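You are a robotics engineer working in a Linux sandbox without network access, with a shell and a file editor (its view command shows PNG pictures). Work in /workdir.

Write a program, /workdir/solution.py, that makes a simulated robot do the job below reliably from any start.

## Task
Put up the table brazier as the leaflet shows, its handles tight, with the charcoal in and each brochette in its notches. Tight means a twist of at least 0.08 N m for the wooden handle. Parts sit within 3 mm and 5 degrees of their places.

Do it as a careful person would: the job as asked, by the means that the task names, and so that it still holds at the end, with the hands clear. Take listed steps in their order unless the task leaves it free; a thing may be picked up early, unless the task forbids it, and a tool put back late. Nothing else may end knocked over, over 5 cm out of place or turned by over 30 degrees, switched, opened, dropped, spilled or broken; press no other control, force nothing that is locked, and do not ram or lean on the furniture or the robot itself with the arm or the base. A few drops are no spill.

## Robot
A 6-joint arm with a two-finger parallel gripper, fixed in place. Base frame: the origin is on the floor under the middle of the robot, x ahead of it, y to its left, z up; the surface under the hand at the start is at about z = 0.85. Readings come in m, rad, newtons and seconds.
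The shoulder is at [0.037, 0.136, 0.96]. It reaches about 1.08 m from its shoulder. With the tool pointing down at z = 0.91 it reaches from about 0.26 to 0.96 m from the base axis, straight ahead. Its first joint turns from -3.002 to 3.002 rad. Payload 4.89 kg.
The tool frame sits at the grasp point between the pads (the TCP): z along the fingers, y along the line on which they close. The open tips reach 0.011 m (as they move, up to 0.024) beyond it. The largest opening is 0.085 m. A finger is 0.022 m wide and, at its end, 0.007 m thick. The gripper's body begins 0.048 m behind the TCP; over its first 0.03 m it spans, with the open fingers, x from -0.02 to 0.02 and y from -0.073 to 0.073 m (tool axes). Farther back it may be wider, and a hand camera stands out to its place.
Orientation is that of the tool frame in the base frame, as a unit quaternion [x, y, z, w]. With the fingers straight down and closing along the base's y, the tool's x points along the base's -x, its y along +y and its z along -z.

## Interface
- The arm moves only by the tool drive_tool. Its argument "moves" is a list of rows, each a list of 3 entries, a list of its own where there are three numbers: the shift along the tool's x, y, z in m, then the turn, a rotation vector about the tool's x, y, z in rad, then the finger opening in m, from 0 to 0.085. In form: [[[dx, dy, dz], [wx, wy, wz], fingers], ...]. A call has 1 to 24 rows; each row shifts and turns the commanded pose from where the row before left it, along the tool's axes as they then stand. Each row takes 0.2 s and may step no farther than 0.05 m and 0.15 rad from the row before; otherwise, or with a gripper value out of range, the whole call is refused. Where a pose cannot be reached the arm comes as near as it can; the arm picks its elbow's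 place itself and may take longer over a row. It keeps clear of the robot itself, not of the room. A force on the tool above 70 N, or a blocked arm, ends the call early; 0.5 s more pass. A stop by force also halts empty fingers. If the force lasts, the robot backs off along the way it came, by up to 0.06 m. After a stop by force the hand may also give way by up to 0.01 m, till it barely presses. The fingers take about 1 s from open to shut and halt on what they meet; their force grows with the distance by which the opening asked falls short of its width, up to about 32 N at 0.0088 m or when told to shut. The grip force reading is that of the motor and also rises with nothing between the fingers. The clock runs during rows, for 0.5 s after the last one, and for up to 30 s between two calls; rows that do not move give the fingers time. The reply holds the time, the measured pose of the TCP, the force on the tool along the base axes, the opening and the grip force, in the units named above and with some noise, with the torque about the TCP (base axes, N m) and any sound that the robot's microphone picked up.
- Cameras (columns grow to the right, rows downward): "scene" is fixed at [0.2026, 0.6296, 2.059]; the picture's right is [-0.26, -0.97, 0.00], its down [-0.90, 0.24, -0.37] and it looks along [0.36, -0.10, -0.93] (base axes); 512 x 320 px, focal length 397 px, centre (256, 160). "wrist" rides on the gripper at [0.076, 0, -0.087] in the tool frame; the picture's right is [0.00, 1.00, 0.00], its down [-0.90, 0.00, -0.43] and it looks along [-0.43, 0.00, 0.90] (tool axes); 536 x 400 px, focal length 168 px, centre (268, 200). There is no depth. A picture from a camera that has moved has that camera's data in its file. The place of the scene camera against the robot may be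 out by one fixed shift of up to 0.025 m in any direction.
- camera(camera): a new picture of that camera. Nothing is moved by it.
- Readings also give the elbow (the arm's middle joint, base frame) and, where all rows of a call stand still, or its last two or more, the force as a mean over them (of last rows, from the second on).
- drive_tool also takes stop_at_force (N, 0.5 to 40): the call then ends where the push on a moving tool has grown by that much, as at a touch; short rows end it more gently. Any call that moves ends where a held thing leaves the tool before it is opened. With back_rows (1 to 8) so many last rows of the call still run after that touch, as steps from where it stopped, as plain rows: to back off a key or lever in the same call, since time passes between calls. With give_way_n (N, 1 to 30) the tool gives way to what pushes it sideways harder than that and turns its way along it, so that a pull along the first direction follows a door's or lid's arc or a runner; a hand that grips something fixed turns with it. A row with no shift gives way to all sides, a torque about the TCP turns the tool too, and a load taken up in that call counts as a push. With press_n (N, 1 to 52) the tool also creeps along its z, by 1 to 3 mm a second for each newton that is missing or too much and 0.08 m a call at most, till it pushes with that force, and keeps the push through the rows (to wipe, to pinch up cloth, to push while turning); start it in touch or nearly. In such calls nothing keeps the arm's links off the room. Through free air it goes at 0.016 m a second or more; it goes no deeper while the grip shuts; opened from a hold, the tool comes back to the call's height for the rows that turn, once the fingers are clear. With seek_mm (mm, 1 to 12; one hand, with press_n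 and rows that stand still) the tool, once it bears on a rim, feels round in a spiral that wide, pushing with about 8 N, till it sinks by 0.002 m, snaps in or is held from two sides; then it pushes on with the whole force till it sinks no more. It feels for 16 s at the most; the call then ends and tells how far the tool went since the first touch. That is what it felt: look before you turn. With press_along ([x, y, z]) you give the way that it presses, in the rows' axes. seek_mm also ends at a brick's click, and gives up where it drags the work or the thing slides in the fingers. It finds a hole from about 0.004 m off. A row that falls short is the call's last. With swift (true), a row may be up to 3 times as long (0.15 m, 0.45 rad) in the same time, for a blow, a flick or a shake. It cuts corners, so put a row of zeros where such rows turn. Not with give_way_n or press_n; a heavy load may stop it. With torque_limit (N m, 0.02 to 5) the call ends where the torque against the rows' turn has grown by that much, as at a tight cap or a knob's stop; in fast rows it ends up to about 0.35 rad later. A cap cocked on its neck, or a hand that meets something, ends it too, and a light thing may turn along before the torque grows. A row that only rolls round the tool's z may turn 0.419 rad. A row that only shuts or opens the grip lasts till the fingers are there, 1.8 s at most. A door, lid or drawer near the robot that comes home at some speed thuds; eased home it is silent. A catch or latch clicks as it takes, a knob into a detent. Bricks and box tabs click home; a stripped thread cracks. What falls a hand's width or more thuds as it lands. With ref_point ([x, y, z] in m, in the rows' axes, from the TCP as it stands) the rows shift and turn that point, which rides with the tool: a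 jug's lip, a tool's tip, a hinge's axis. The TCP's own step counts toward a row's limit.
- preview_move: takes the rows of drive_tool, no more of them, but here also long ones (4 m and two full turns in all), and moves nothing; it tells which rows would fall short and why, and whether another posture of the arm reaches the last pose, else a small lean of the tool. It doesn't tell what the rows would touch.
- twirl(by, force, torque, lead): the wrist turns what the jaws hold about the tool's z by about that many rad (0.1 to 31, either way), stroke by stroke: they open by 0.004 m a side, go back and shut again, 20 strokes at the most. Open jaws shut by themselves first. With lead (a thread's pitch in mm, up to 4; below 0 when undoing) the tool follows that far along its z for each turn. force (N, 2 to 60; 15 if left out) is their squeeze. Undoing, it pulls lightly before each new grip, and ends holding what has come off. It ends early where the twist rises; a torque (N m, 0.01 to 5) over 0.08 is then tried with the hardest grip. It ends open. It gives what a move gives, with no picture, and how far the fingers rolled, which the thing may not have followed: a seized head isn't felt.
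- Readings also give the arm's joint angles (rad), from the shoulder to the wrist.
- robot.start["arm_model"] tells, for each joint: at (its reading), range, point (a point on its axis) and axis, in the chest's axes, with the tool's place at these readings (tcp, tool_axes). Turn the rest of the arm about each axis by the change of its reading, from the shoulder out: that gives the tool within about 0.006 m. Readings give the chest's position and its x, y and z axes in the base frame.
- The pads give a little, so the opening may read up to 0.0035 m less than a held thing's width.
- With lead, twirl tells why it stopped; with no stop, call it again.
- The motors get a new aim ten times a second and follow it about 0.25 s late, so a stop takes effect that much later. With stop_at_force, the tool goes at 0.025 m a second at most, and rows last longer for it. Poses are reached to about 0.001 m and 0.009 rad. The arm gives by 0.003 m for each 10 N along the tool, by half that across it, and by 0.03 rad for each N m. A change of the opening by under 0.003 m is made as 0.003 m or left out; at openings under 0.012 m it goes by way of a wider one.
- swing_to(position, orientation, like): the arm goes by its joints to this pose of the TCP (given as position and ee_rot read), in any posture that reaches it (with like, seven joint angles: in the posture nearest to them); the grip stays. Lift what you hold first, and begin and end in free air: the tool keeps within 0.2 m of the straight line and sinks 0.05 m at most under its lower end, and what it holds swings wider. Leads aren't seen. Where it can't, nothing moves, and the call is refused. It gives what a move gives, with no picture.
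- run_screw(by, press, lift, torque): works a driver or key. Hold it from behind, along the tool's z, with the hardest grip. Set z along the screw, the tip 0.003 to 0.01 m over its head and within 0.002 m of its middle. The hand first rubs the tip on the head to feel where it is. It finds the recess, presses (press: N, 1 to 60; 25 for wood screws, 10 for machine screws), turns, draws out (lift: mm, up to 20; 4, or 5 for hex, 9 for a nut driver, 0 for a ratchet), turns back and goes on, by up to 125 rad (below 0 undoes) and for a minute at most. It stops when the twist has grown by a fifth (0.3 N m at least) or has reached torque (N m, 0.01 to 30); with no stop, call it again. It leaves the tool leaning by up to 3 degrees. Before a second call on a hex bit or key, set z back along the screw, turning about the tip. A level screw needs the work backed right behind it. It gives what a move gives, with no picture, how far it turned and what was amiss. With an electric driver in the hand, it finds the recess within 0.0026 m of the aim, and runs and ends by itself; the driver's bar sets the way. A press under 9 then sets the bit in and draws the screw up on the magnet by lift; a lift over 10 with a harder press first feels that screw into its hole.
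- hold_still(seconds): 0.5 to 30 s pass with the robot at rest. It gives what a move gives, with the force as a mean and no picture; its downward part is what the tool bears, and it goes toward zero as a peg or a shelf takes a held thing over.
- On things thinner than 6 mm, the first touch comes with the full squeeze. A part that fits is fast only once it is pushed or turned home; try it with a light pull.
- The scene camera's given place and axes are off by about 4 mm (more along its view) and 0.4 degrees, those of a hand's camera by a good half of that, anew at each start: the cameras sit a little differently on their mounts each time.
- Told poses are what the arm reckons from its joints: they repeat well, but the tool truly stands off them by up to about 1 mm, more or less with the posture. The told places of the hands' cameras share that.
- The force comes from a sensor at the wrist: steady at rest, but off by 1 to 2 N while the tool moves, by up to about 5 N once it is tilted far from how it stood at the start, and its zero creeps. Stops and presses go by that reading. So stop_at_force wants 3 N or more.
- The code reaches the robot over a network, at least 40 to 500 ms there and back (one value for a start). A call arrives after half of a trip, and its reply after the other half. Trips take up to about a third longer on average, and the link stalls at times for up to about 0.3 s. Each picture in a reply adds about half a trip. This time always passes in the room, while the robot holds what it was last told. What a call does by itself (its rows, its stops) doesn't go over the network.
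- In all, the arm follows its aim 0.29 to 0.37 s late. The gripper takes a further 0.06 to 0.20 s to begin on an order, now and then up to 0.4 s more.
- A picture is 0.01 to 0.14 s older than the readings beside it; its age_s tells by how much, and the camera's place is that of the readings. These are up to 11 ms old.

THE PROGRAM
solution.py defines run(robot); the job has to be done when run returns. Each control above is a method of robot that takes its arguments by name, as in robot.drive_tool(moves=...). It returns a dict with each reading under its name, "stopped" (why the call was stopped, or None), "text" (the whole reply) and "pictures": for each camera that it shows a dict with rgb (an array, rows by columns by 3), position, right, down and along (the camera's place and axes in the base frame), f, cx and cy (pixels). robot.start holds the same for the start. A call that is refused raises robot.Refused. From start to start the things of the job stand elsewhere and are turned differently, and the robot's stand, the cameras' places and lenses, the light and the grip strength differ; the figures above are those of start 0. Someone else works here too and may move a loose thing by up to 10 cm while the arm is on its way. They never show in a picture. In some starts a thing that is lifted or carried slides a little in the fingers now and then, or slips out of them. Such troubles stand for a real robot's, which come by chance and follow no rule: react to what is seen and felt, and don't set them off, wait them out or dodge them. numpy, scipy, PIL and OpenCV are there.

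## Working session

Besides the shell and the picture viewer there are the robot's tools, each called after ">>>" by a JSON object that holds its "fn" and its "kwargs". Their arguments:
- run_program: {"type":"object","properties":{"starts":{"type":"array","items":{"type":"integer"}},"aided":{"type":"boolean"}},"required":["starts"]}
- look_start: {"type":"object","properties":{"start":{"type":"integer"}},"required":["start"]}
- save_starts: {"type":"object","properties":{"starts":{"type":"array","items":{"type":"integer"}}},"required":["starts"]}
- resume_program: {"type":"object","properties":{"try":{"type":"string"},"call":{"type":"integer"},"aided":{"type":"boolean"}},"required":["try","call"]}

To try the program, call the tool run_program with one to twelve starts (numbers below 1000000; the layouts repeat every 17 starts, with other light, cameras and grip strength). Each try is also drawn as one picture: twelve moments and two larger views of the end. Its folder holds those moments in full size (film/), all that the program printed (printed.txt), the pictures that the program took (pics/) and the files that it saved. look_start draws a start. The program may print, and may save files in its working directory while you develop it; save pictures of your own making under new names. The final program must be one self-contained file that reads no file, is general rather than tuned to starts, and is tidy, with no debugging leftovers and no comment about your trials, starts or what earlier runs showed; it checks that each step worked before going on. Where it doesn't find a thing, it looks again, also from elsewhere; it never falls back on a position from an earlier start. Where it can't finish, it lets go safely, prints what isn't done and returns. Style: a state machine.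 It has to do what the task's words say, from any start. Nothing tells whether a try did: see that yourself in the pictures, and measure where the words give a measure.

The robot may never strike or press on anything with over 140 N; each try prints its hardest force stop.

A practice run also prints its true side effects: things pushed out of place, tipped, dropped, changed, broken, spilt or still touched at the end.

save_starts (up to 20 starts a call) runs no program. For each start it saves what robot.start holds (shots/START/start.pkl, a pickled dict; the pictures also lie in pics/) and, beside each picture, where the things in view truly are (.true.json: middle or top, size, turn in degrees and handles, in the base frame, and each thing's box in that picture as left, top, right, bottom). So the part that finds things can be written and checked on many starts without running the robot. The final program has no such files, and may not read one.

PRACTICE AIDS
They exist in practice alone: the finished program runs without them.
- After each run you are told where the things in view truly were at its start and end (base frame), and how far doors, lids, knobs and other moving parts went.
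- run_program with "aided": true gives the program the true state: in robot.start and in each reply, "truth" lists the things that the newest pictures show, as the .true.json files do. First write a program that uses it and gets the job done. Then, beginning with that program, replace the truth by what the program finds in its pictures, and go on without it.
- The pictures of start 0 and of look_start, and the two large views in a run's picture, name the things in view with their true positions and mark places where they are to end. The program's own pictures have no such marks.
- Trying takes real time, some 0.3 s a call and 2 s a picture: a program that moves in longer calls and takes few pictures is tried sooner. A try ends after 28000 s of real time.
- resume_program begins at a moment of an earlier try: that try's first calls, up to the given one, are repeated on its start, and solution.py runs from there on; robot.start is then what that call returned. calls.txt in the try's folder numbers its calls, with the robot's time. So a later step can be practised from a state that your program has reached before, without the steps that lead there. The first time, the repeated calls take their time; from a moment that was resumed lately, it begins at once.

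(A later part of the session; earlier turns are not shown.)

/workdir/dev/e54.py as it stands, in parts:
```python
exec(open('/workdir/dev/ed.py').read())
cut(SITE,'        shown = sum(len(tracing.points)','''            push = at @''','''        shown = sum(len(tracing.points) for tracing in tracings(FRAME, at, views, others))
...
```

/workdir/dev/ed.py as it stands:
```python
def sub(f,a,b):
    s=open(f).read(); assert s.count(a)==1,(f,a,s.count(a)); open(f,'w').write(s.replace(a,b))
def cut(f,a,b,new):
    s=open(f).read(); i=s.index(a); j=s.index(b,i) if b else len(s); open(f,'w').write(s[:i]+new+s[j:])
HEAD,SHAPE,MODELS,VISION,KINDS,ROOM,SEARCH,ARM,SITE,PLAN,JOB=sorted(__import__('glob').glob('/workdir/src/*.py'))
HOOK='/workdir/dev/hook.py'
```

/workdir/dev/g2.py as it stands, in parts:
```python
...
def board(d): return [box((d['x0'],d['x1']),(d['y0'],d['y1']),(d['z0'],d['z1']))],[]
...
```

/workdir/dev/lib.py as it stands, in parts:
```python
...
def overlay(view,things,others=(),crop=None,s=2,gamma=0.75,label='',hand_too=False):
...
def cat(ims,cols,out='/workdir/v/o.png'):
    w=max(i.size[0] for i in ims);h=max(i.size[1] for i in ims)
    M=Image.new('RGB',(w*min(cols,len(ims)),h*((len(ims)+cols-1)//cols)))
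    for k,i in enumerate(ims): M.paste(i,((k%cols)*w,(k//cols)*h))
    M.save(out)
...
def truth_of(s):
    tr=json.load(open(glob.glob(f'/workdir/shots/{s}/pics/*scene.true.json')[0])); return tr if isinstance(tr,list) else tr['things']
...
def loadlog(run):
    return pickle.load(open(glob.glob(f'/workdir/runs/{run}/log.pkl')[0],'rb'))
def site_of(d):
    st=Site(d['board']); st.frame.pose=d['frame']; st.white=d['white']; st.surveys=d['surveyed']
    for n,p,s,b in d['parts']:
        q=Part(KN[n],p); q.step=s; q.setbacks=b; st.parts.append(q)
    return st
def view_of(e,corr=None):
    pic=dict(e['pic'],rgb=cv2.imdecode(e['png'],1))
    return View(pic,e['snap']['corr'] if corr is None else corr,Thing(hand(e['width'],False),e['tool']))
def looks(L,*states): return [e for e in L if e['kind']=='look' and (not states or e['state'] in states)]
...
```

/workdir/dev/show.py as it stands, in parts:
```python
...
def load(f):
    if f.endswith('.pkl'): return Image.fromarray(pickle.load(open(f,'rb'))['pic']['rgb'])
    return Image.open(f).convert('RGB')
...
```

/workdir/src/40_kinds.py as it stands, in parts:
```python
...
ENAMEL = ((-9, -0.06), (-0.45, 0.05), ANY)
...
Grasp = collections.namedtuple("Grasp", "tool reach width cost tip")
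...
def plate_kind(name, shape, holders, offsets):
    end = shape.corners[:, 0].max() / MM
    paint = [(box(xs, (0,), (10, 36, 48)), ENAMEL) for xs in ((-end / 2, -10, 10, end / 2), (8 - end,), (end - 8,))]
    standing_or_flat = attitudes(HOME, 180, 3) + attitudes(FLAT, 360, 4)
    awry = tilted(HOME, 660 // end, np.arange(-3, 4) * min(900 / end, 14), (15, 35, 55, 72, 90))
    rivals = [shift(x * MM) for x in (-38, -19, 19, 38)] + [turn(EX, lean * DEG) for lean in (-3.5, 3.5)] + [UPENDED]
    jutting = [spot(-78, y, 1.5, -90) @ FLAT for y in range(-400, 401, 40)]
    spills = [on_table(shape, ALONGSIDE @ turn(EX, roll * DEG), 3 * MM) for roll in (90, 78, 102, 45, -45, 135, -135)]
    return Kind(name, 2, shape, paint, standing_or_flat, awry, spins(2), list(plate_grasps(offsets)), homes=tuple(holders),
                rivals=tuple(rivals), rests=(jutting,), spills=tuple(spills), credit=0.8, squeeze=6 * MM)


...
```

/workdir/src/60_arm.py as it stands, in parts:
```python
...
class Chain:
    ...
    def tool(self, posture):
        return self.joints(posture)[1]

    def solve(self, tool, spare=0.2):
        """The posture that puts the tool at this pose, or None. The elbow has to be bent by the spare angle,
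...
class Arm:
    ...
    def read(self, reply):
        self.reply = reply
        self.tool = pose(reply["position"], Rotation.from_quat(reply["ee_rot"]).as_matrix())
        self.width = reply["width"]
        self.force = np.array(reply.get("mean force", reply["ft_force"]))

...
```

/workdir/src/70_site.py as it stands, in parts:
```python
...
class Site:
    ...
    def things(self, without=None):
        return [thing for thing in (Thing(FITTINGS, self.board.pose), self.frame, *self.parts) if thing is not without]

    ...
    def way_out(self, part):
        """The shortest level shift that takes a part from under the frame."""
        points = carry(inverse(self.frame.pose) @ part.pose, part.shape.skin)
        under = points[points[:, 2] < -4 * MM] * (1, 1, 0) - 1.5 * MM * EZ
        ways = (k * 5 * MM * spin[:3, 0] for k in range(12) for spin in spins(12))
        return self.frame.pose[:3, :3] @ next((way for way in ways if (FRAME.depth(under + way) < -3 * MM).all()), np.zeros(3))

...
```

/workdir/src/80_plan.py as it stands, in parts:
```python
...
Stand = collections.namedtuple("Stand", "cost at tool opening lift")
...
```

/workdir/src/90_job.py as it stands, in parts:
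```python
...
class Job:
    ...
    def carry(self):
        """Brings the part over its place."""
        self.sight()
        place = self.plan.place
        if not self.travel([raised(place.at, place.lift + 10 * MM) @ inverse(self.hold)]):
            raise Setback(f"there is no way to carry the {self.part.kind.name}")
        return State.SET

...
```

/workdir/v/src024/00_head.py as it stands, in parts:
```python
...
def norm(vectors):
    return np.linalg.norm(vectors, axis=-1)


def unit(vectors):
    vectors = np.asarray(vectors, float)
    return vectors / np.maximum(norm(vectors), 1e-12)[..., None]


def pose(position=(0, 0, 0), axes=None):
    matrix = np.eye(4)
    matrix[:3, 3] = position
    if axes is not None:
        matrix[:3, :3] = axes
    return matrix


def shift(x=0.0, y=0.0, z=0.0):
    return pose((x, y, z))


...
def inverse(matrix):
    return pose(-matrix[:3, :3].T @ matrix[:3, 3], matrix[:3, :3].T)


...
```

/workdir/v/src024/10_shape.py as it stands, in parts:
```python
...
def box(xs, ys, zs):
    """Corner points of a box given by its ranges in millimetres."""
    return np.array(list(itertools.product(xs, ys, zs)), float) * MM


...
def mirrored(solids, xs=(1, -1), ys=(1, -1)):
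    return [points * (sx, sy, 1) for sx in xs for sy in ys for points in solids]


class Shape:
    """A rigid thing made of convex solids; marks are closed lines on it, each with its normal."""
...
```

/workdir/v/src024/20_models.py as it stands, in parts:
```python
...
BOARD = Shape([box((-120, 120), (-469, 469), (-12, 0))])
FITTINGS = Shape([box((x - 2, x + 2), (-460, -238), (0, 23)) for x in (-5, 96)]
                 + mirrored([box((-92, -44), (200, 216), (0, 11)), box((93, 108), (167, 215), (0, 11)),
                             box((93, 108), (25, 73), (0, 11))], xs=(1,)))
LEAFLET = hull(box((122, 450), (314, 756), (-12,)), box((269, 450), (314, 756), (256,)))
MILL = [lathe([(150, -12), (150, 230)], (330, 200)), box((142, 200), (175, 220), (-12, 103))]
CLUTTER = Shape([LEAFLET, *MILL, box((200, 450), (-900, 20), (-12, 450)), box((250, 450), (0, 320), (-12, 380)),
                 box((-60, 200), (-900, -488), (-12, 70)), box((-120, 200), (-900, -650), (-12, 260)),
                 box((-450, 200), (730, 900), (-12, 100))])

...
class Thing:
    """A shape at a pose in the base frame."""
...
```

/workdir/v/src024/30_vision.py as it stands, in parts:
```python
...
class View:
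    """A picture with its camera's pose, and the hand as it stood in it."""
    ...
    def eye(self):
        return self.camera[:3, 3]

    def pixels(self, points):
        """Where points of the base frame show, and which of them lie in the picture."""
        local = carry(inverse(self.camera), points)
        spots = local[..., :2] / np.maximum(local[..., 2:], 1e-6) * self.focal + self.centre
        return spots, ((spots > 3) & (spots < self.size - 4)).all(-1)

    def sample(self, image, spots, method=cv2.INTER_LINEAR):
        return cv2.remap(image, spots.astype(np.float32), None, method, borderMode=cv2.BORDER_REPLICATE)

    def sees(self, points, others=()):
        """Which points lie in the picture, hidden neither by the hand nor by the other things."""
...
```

View /workdir/v/o.png

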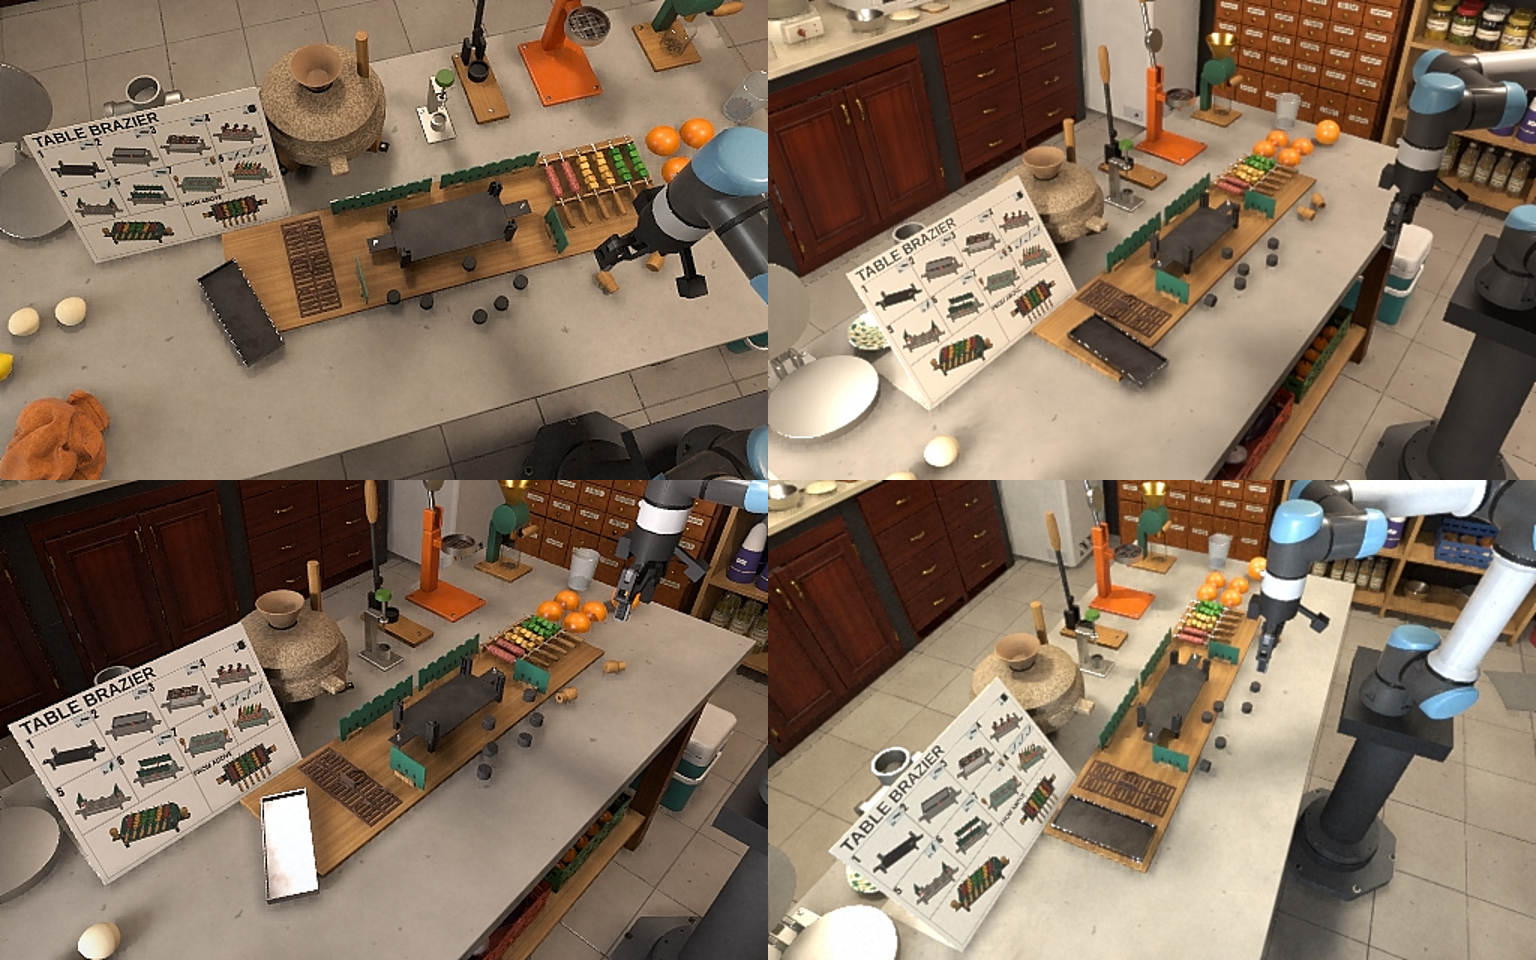

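```bash
cd /workdir && cat > dev/t55.py <<'E'
exec(open('/workdir/dev/lib.py').read())
# rectified table behind the board, from single views
ims=[]
for run,wants in (('024_start4',((.05,-.1,.2),(.05,.12,.2))),('024_start7',((.1,-.2,.2),(.1,.05,.2)))):
    L=loadlog(run); E=looks(L); st=site_of(E[-1]['snap']); B=inverse(st.board.pose)
    for want in wants:
        tg=np.array([.25,want[1],0])
        e=max(E[8:],key=lambda e:-norm(carry(B,e['pic']['position'])-want)+.3*view_of(e).sees(carry(st.board.pose,tg+np.array([[0,0,0],[0,.1,0],[0,-.1,0],[0,0,.1]]))).mean()); v=view_of(e)
        X,Y=np.meshgrid(np.arange(.4,.08,-.001),np.arange(.36,-.4,-.001),indexing='ij')
        P=carry(st.board.pose,np.stack([X,Y,-.012+0*X],-1)); q,ok=v.pixels(P)
        I=Image.fromarray((255*(np.clip(v.sample(v.image,q)*ok[...,None],0,255)/255)**.7).astype('u1')); d=ImageDraw.Draw(I)
        for x in (150,200,250,300):
            d.text((0,400-x-5),str(x),fill='red')
            for u in range(25,760,8): d.point((u,400-x),fill='cyan')
        for y in range(-300,301,100): d.text((360-y-8,305),str(y),fill='red'); d.line([(360-y,295),(360-y,303)],fill='red')
        d.text((300,2),'%s eye %s'%(run,(carry(B,v.eye)*1e3).astype(int)),fill='red')
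        ims.append(I)
cat(ims,2)
E
python3 dev/t55.py
```

```text
(no output)
```

View /workdir/v/o.png

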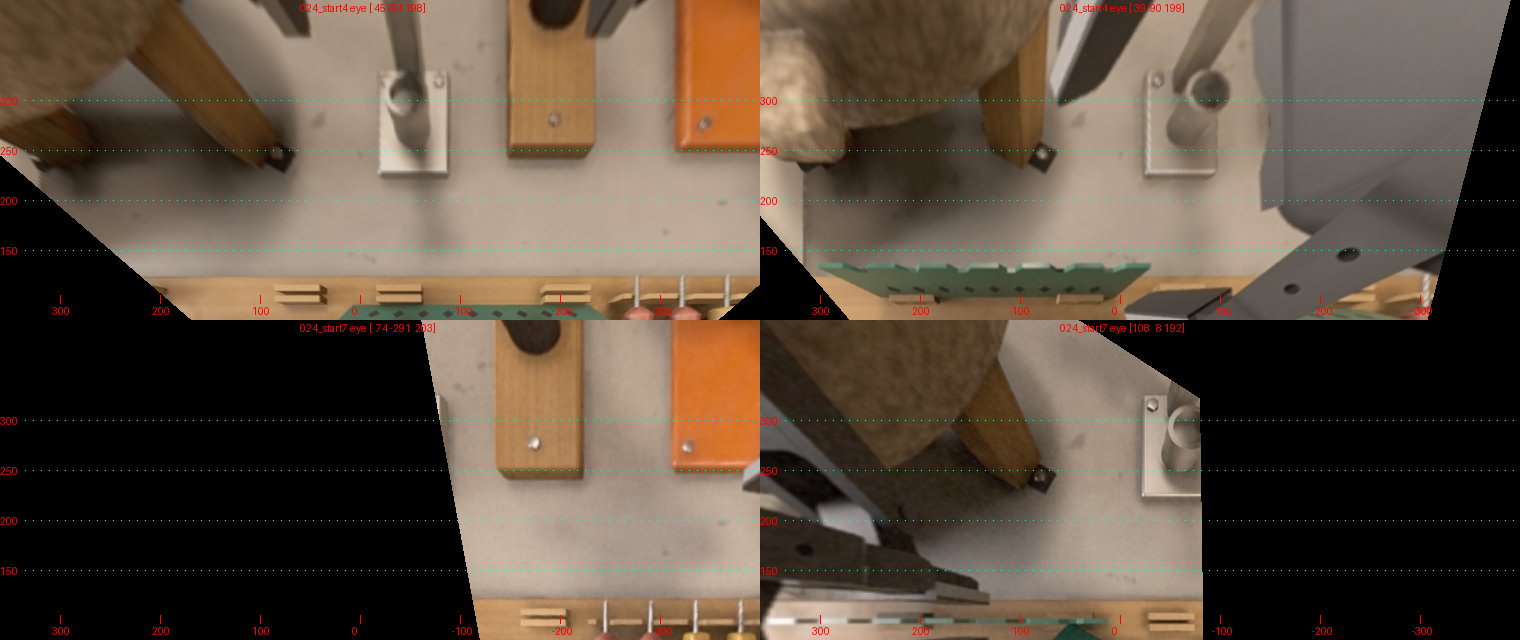

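```bash
cd /workdir && cat > dev/t56.py <<'E'
exec(open('/workdir/dev/lib.py').read())
off={0:(0,0),3:(768,0),7:(0,480),11:(768,480)}
F={'green knob':{0:(444,76),3:(1125,147),7:(383,596),11:(1088,652)},'lever top':{3:(1104,48),7:(372,490),11:(1060,537)},'basket':{0:(588,25),3:(1181,99),7:(459,546),11:(1130,556)},
'spout':{0:(340,168),3:(1096,225),7:(343,686),11:(1055,738)},'mill handle':{0:(362,35),3:(1068,122),7:(313,563),11:(1037,605)},'funnel':{0:(318,65),3:(1043,157),7:(279,604),11:(1021,646)},'steel cup':{0:(437,120),3:(1125,193),7:(383,652),11:(1083,692)}}
V={};B={}
for s in off:
    st=pickle.load(open(f'/workdir/shots/{s}/start.pkl','rb')); V[s]=View(st['pictures']['scene']); c=next(t for t in truth_of(s) if 'frame' in t['name'])['centre']; B[s]=shift(c[0],c[1],.862)
for n,o in F.items():
    A=np.zeros((3,3));b=np.zeros(3);R=[]
    for s,p in o.items():
        v=V[s]; q=(np.array(p)-off[s])/1.5-.5; d=unit(v.camera[:3,:3]@np.r_[(q-v.centre)/v.focal,1]); e=v.eye-B[s][:3,3]; M=np.eye(3)-np.outer(d,d); A+=M;b+=M@e;R.append((M,e))
    x=np.linalg.solve(A,b); print(n,(x*1e3).astype(int),[int(norm(M@(x-e))*1e3) for M,e in R])
ims=[]
for s in (0,3,7,11):
    v=V[s]; u,w=v.pixels(carry(B[s],(.28,.0,.1)))[0]; u=int(np.clip(u,90,422)); w=int(np.clip(w,65,255))
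    ims.append(overlay(v,[Thing(Shape([x]),B[s]) for x in MILL],crop=(u-90,w-65,u+90,w+65),s=3))
cat(ims,2)
E
python3 dev/t56.py
```

```text
green knob [259 -40 167] [26, 36, 20, 76]
lever top [304 -49 419] [36, 21, 29]
basket [ 306 -388  184] [11, 15, 11, 12]
spout [169 206  98] [8, 34, 41, 76]
mill handle [302 105 310] [7, 12, 10, 9]
funnel [301 197 257] [6, 14, 11, 9]
steel cup [267 -37  15] [17, 43, 23, 77]
```

View /workdir/v/o.png

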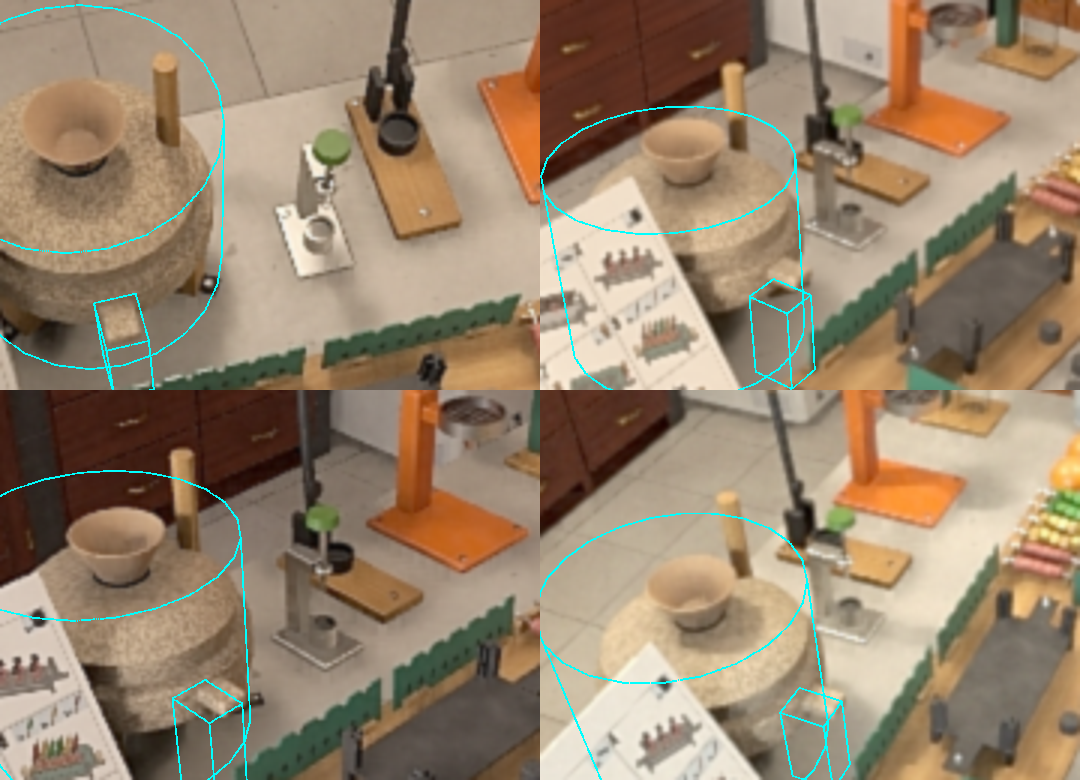

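```bash
cd /workdir && python3 - <<'E'
exec(open('dev/ed.py').read())
sub(KINDS,"""    paint = [(box(xs, (0,), (10, 36, 48)), ENAMEL) for xs in ((-end / 2, -10, 10, end / 2), (8 - end,), (end - 8,))]
""","""    paint = [(box(np.linspace(8 - end, end - 8, 6), (0,), (10, 36, 48)), ENAMEL)]
""")
sub(MODELS,"""FITTINGS = Shape([box((x - 2, x + 2), (-460, -238), (0, 23)) for x in (-5, 96)]
""","""FITTINGS = Shape([box((x - 2, x + 2), (-460, -238), (0, 23)) for x in (-5, 96)]
                 + mirrored([box((118, 119.5), (-469, 469), (-12, -0.6))], ys=(1,))
""")
sub(MODELS,"""CLUTTER = Shape([LEAFLET, *MILL, box((200, 450), (-900, 20), (-12, 450)), box((250, 450), (0, 320), (-12, 380)),
                 box((-60, 200), (-900, -488), (-12, 70)), box((-120, 200), (-900, -650), (-12, 260)),
                 box((-450, 200), (730, 900), (-12, 100))])""","""PRESSES = [box((220, 450), (-900, 0), (-12, 12)), box((238, 450), (-85, 0), (-12, 200)), box((255, 450), (-900, 0), (-12, 450))]
CLUTTER = Shape([LEAFLET, *MILL, *PRESSES, box((255, 450), (0, 320), (-12, 380)), box((-60, 255), (-900, -488), (-12, 70)),
                 box((-120, 255), (-900, -650), (-12, 260)), box((-450, 200), (730, 900), (-12, 100))])""")
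E
(timeout 550 python3 dev/t52.py 0 2 > v/a.txt &  timeout 550 python3 dev/t52.py 1 2 > v/b.txt; wait); sort v/a.txt v/b.txt
```

```text
018 11 774 kefta [  23 -256   18] tilt 87 plan 1.8 final 1 w 12 open 26 slant 7 rel 90 tip 0 to [ 0 85 85] 1s
018 12 541 notch [-149  105   -3] tilt 100 plan 7.2 final 0 w 60 open 74 slant 10 rel 0 tip 0 to [-77 359   1] 2s
018 14 542 chick [  23 -329   16] tilt 90 plan 1.4 final 1 w 12 open 26 slant 1 rel 90 tip 0 to [  0 -51  85] 1s
018 14 542 chick [  23 -368   16] tilt 90 plan 1.5 final 1 w 12 open 26 slant 1 rel 90 tip 0 to [  0 -51  85] 0s
018 5 468 notch [-18   0  73] tilt 93 plan 7.3 final 0 w 60 open 74 slant 3 rel 0 tip 0 to [-78 360   1] 1s
018 7 337 end p [-150  -64   -3] tilt 81 plan 6.9 final 0 w 60 open 74 slant 10 rel 0 tip 0 to [-78 280   1] 0s
018 8 336 end p [-157  -62   -4] tilt 81 plan 6.9 final 0 w 60 open 74 slant 9 rel 0 tip 0 to [-77 279   1] 0s
024 1 377 notch [45  0 60] tilt 5 plan 2.2 final 1 w 3 open 17 slant 5 rel 90 tip 0 to [50  0 29] 1s
024 1 577 notch [-130  173   -1] tilt 108 spill 7.3 final 0 w 60 open 74 slant 8 rel 10 tip 0 to [-210   80    4] 1s
024 10 578 end p [-127 -243    2] tilt 90 plan 7.2 final 0 w 60 open 68 slant 17 rel 0 tip 0 to [-78 280   1] 0s
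024 12 789 chick [   7 -252   25] tilt 96 plan 1.0 final 1 w 12 open 26 slant 7 rel 90 tip 0 to [ 0 50 85] 0s
024 14 887 kefta [  12 -132   67] tilt 132 plan 2.6 final 1 w 12 open 26 slant 43 rel 90 tip 0 to [ 0 84 85] 0s
024 15 361 notch [81 80 11] tilt 77 plan 7.5 final 0 w 60 open 74 slant 13 rel 0 tip 0 to [-78 359   1] 1s
024 15 495 notch [-122  170    6] tilt 82 plan 7.2 final 0 w 60 open 74 slant 11 rel 0 tip 0 to [-78 359   1] 0s
024 15 541 notch [-134  317   -2] tilt 106 plan 10.4 final 0 w 60 open 74 slant 16 rel 0 tip 0 to [-78 359   1] 0s
024 16 727 kefta [-128 -169    8] tilt 80 plan 1.6 final 1 w 12 open 26 slant 5 rel 90 tip 0 to [ 0 85 85] 0s
024 4 390 notch [  73 -109   25] tilt 32 plan 5.3 final 1 w 3 open 17 slant 34 rel 90 tip 0 to [50  0 29] 0s
024 5 438 end p [-67 170   9] tilt 94 plan 10.5 final 0 w 60 open 65 slant 8 rel 0 tip 0 to [-77 359   1] 0s
024 5 581 notch [-53  -9  50] tilt 30 plan 8.4 final 0 w 60 open 74 slant 58 rel 5 tip 0 to [-77 359   1] 1s
024 6 455 notch [48  0 60] tilt 6 plan 2.3 final 1 w 3 open 17 slant 6 rel 90 tip 0 to [50  0 29] 0s
024 6 828 kefta [  40 -151   25] tilt 105 plan 7.8 final 1 w 12 open 20 slant 40 rel 90 tip 0 to [ 0 85 85] 1s
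024 7 356 end p [ 40 223   1] tilt 90 plan 7.0 final 0 w 60 open 74 slant 0 rel 0 tip 0 to [-78 360   1] 0s
024 7 530 notch [ 37 -29  73] tilt 58 plan 5.1 final 1 w 3 open 17 slant 58 rel 90 tip 0 to [50  0 29] 1s
024 7 629 notch [-139  280   -3] tilt 75 plan 9.6 final 0 w 60 open 74 slant 10 rel 5 tip 0 to [-78 360   1] 0s
024 8 467 notch [83 90 12] tilt 76 plan 7.6 final 0 w 60 open 74 slant 15 rel 0 tip 0 to [-77 360   1] 1s
024 8 599 notch [ 70 154  14] tilt 101 NONE drags 3 1s
024 9 760 peppe [  16 -340   15] tilt 99 plan 3.0 final 1 w 12 open 26 slant 19 rel 90 tip 0 to [ 0 16 85] 0s
```

```bash
cd /workdir && head -20 runs/025_start8/verbose.txt | cut -c1-200; ls runs/025_start8 runs/025_start8/film | head -40; sed -n '585,600p' runs/025_start8/calls.txt | cut -c1-250
```

```text
586 step 11 notched side [83.2 90.7 12. ] tilt 77 merit 0.53 plan 7.5 lean 13 final 0 err [0.3 0.7 0.9] t77 t 16
   stop 595 stopped in row 9: the force on the tool chang [-0.7  0.4  3. ]
   stop 596 stopped in row 15: the held thing left the to [-1.2 -0.5  0.4]
!! 596 PICK the arm did not get through (stopped in row 15: the held thing left the tool; the commanded pose is now the measured one)
!! 613 EXAMINE there is no way to take the notched side
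   stop 618 stopped in row 12: the force on the tool chan [-0.5  1.   1.7]
drag 621
!! 633 EXAMINE there is no way to take the notched side
   stop 638 stopped in row 16: the force on the tool chan [-1.2  0.3  1.8]
drag 641
!! 645 EXAMINE the notched side is not where it was
!! 663 EXAMINE the notched side is not where it was
!! 680 EXAMINE the notched side is not where it was
!! 697 EXAMINE the notched side is not where it was
!! 714 EXAMINE there is no way to take the notched side
   stop 718 stopped in row 16: the force on the tool chan [-1.   1.2  1.3]
drag 721
!! 725 EXAMINE there is no way to take the notched side
   stop 729 stopped in row 12: the force on the tool chan [-1.1 -0.1  0.4]
drag 732
runs/025_start8:
calls.txt
film
film.png
log.pkl
pics
printed.txt
solution.py
verbose.txt

runs/025_start8/film:
00_0s.png
01_56s.png
02_135s.png
03_220s.png
04_312s.png
05_491s.png
06_682s.png
07_997s.png
08_1173s.png
09_1447s.png
10_1696s.png
11_2024s.png
585 1451.8 s camera
586 1456.8 s drive_tool
587 1459.8 s drive_tool
588 1463.2 s drive_tool
589 1466.3 s drive_tool
590 1468.3 s drive_tool
591 1468.3 s camera
592 1472.5 s drive_tool
593 1474.9 s drive_tool
594 1477.5 s drive_tool
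595 1481.3 s drive_tool
596 1483.4 s drive_tool
597 1486.1 s drive_tool
598 1487.7 s drive_tool
599 1493.4 s drive_tool
600 1493.5 s camera
```

```bash
cd /workdir && cat > dev/t57.py <<'E'
exec(open('/workdir/dev/lib.py').read())
np.set_printoptions(precision=1)
L=loadlog(sys.argv[1]); c=int(sys.argv[2])
e=min(looks(L,'PICK'),key=lambda e:abs(e['call']-c)); d=e['snap']; st=site_of(d); B=inverse(st.board.pose); p=st.parts[d['part']]
g=Grasp(*d['plan'][1]); s=Stand(*d['plan'][2])
print('grasp',g.tool[:3,3]*1e3,g.width,'tool',carry(B,s.tool[:3,3])*1e3,(B@s.tool)[:3,1]*100,(B@s.tool)[:3,2]*100,'lift',s.lift)
print('corners',carry(B@p.pose,box((-109.5,109.5),(0,),(0,60)))*1e3); print('way',st.way_out(p)*1e3)
ims=[]
for x in [x for x in looks(L) if c-8<=x['call']<=c][-3:]:
    v=view_of(x); u,w=v.pixels(p.middle)[0]; u=int(np.clip(u,170,366)); w=int(np.clip(w,120,280))
    ims.append(overlay(v,[p],st.things(p),crop=(u-170,w-120,u+170,w+120),s=1.5,label=f'{x["state"]} {x["call"]}'))
cat(ims,3)
E
python3 dev/t57.py 025_start8 591
```

```text
grasp [68.  16.6 30. ] 0.06 tool [ 89.  158.   30.2] [ 96.3 -14.4  22.7] [ 22.9  -0.2 -97.3] lift 0.074
corners [[ 38.9 -13.3   1.7]
 [ 96.7 -22.   15.3]
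 [ 69.7 203.4   8.6]
 [127.5 194.7  22.2]]
way [25. -0. -0.]
```

View /workdir/v/o.png

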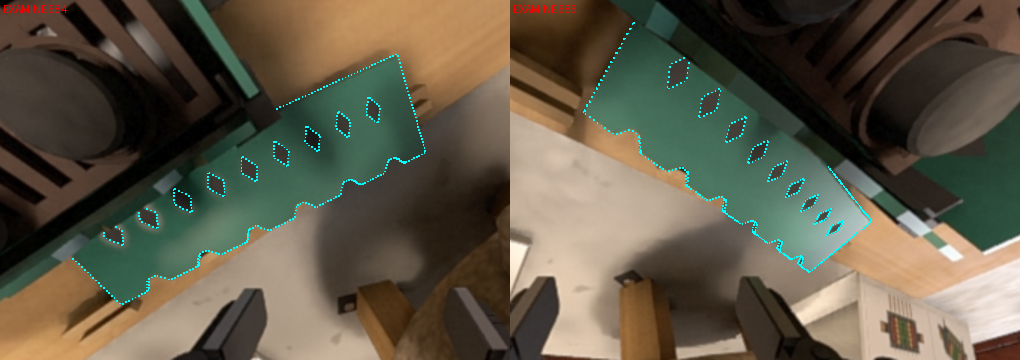

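```bash
cd /workdir && cat > dev/t58.py <<'E'
exec(open('/workdir/dev/t45.py').read().split("if __name__")[0])
for run in sorted(glob.glob('/workdir/runs/02[45]_start*')):
    L=loadlog(os.path.basename(run)); S=[e for e in L if e['kind']=='state']
    for i,e in enumerate(S):
        if e['state']!='DRAG' or S[i+1]['state']!='EXAMINE': continue
        st=site_of(e['snap']); B=inverse(st.board.pose); p=st.parts[e['snap']['part']]; q=site_of(S[i+1]['snap']).parts[e['snap']['part']]
        def tr(x,m):
            t=min((t for t in x['truth'] or [] if p.kind.name in t['name']),key=lambda t:norm(t['centre']-m),default=None)
            return t and ((carry(B,t['centre'])*1e3).astype(int).tolist(),t['yaw'],t['tilt'])
        a=[x for x in looks(L) if x['call']<=e['call']][-1]; b=[x for x in looks(L) if x['call']>e['call']][0]
        print(run[-11:],e['call'],p.kind.name[:5],'est',(carry(B,p.middle)*1e3).astype(int),'move',((q.middle-p.middle)*1e3/.93).astype(int),'true',tr(a,p.middle),tr(b,q.middle))
E
python3 dev/t58.py
```

```text
024_start16 324 end p est [-67 157   1] move [-28   0   0] true ([-67, 156, 0], 8.0, 90) ([-93, 157, 0], 8.0, 90)
/024_start4 464 notch est [ 90 -66  -2] move [24 15  0] true ([73, -109, 26], -91.0, 33) ([73, -109, 26], -91.0, 33)
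/024_start5 389 end p est [-69 152   1] move [-29   0   0] true ([-70, 151, 0], 13.0, 90) ([-96, 152, 0], 13.0, 90)
/024_start8 380 end p est [-66 156   1] move [-25  14   0] true ([-66, 157, 0], 0.0, 90) ([-87, 170, 0], 0.0, 90)
/024_start8 390 end p est [-87 169   1] move [-14 -25   0] true ([-87, 170, 0], 0.0, 90) ([-100, 147, 0], 5.0, 90)
/025_start8 613 notch est [137  87  -2] move [ 15 -25   0] true ([137, 87, -3], -90.0, 105) ([150, 75, -11], -90.0, 90)
/025_start8 633 notch est [149  73  -5] move [-14 -26   0] true ([150, 75, -11], -90.0, 90) ([150, 74, -11], -90.0, 90)
/025_start8 714 notch est [150  74  -5] move [  0 -29   0] true ([150, 74, -11], -90.0, 90) ([151, 57, -11], -90.0, 90)
/025_start8 725 notch est [150  57  -5] move [-14 -25   0] true ([151, 57, -11], -90.0, 90) ([150, 55, -11], -90.0, 90)
/025_start8 752 notch est [149  55  -6] move [  0 -29   0] true ([150, 55, -11], -90.0, 90) ([151, 39, -11], -90.0, 90)
```

```bash
cd /workdir && cat > dev/t59.py <<'E'
exec(open('/workdir/dev/t45.py').read().split("if __name__")[0])
for run in sorted(glob.glob('/workdir/runs/%s_start*'%sys.argv[1])):
    L=loadlog(os.path.basename(run)); S=[e for e in L if e['kind']=='state']; out=[]
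    for i,e in enumerate(S):
        if e['state']!='PICK' or not 8<=e['snap']['step']<=11: continue
        d=e['snap']; g=Grasp(*d['plan'][1]); st=site_of(d); B=inverse(st.board.pose); p=st.parts[d['part']]
        if g.width<.02 and g.tip is None and abs(p.pose[2,1])<.05: continue
        seq=''.join(x['state'][0] for x in itertools.takewhile(lambda x:x['state'] not in('EXAMINE','CHOOSE','SEARCH'),S[i:]))
        rec='RECOVER' in [x['state'] for x in itertools.takewhile(lambda x:x['state'] not in('EXAMINE','CHOOSE','SEARCH'),S[i:])]
        out.append('%d %s %s off%.0f %s %s'%(e['call'],p.kind.name[0],'scoop' if g.tip is not None else 'edge' if g.width>.02 else 'face',g.tool[0,3]*1e3,(carry(B,p.middle)*1e3).astype(int).tolist(),'FAIL '+seq if rec else 'ok'))
    print(run[-7:],' | '.join(out))
E
python3 dev/t59.py 024; grep -h "DROP" runs/024_*/printed.txt | wc -l
```

```text
_start1 390 n face off-32 [51, 16, 62] FAIL PCSRCSR | 537 n edge off0 [-283, 177, -10] ok | 560 n scoop off-0 [-107, 359, 1] FAIL PCR
start10 591 e edge off15 [-127, -243, 2] ok | 610 e scoop off0 [-107, 279, 1] FAIL PCSRCR
start12 
start14 293 e face off-15 [-68, 206, 30] ok | 457 n face off2 [101, 117, 30] FAIL PCSRCR
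start15 414 n face off-34 [102, -119, 30] ok | 481 n edge off-68 [81, 80, 11] FAIL PCR | 518 n edge off34 [-84, 187, 12] ok
start16 335 e edge off-15 [-93, 157, 1] ok | 358 e scoop off0 [-108, 279, 1] ok
_start4 491 n edge off-68 [84, -84, 12] FAIL PR | 504 n edge off68 [84, -84, 17] FAIL PR | 551 n edge off-68 [85, -85, 12] FAIL PR | 585 n edge off0 [89, -153, 2] FAIL PR
_start5 400 e edge off-15 [-95, 152, 1] ok | 422 e scoop off0 [-107, 280, 1] FAIL PCR | 452 e edge off-15 [-67, 170, 9] ok | 474 e scoop off-0 [-108, 360, 1] ok | 685 n face off-66 [-53, -9, 50] ok
_start6 385 e edge off-15 [-70, 152, 1] ok | 407 e scoop off0 [-108, 279, 1] ok
_start7 397 e edge off15 [40, 222, 1] ok | 421 e scoop off0 [-107, 279, 1] FAIL PCR | 450 e edge off15 [-116, 278, 1] ok | 473 e scoop off-0 [-107, 359, 1] ok
_start8 316 e face off-0 [-68, 206, 25] FAIL PCR | 369 e edge off15 [-66, 156, 1] FAIL PR | 401 e edge off0 [-101, 147, 1] ok | 424 e scoop off0 [-107, 280, 1] ok | 516 n face off-34 [101, -119, 30] ok | 586 n edge off-68 [83, 90, 11] FAIL PCR
_start9 
40
```

```bash
cd /workdir && for p in "1 560" "10 610" "5 422" "7 421" "8 369" "4 585"; do set -- $p; echo "== $1"; awk -v c=$2 '{n=0; for(i=1;i<=3;i++) if($i ~ /^[0-9]+$/){n=$i;break}} n>=c-1 && n<=c+26' runs/024_start$1/verbose.txt | cut -c1-170 | head -6; done
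```

```text
== 1
560 step 11 notched side [-107.8  359.6    2. ] tilt 90 merit 0.84 plan 5.2 lean 54 final 1 err [ 0.4 -0.3  0.9] t90 t 2263
   held 570 [ 0.1  0.8 -0. ] [0. 0.] sup 0.81 w 2.9 f 19 err [ 0.2 -0.4  1.1] t54
!! 575 CARRY DROP at [-92 188 123]
== 10
610 step 9 end plate [-108.   279.4    1.6] tilt 90 merit 0.87 plan 5.3 lean 54 final 1 err [-0.2 -0.7  0.6] t90 t 2740
   held 620 [ 0.   0.9 -0. ] [-0.  0.] sup 0.71 w 2.7 f 17 err [ 1.  -0.7  0.2] t55
   held 625 [0.  0.7 0. ] [0. 0.] sup 0.44 w 2.7 f 17 err [ 0.2 -0.2  0.9] t0
   lower 631 h 0.7 drift [-0.1 -0.1 -0.1] off [ 0.3 -0. ]
== 5
422 step 9 end plate [-107.7  280.8    1.5] tilt 90 merit 0.89 plan 5.4 lean 54 final 1 err [-0.4 -0.1  0.5] t90 t 1740
   held 431 [0.  0.8 0. ] [-0.  0.] sup 0.69 w 2.9 f 33 err [ 0.6 -0.4  0.3] t56
!! 436 CARRY DROP at [-86 188  92]
== 7
421 step 9 end plate [-107.2  279.2    1.6] tilt 90 merit 0.90 plan 5.3 lean 54 final 1 err [-0.3  0.2  0.6] t90 t 1738
   held 431 [-0.   0.9 -0. ] [-0.  0.] sup 0.83 w 2.9 f 37 err [0.5 0.2 0.2] t56
!! 435 CARRY DROP at [-100  278   75]
== 8
369 step 9 end plate [-66.3 156.7   1.5] tilt 90 merit 0.76 plan 9.6 lean 0 final 0 err [ 0.8 -0.3  0.5] t90 t 1649
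   stop 374 stopped in row 17: the force on the tool chan [-1.5  0.3  2.1]
!! 374 PICK the arm did not get through (stopped in row 17: the force on the tool changed by as much as was asked; the commanded pose now lies on the row's line, as far a
!! 380 EXAMINE there is no way to take the end plate
   stop 383 stopped in row 23: the force on the tool chan [-1.2  0.7  1.9]
drag 386
== 4
585 step 11 notched side [  89.5 -153.2    2.5] tilt 82 merit 0.44 plan 12.6 lean 7 final 0  t 2774
   stop 591 stopped in row 5: the force on the tool chang [-0.7 -0.3 -0.9]
!! 591 PICK the arm did not get through (stopped in row 5: the force on the tool changed by as much as was asked; the commanded pose now lies on the row's line, as far al
!! 596 EXAMINE the notched side is not where it was
!! 610 EXAMINE there is no way to take the notched side
```

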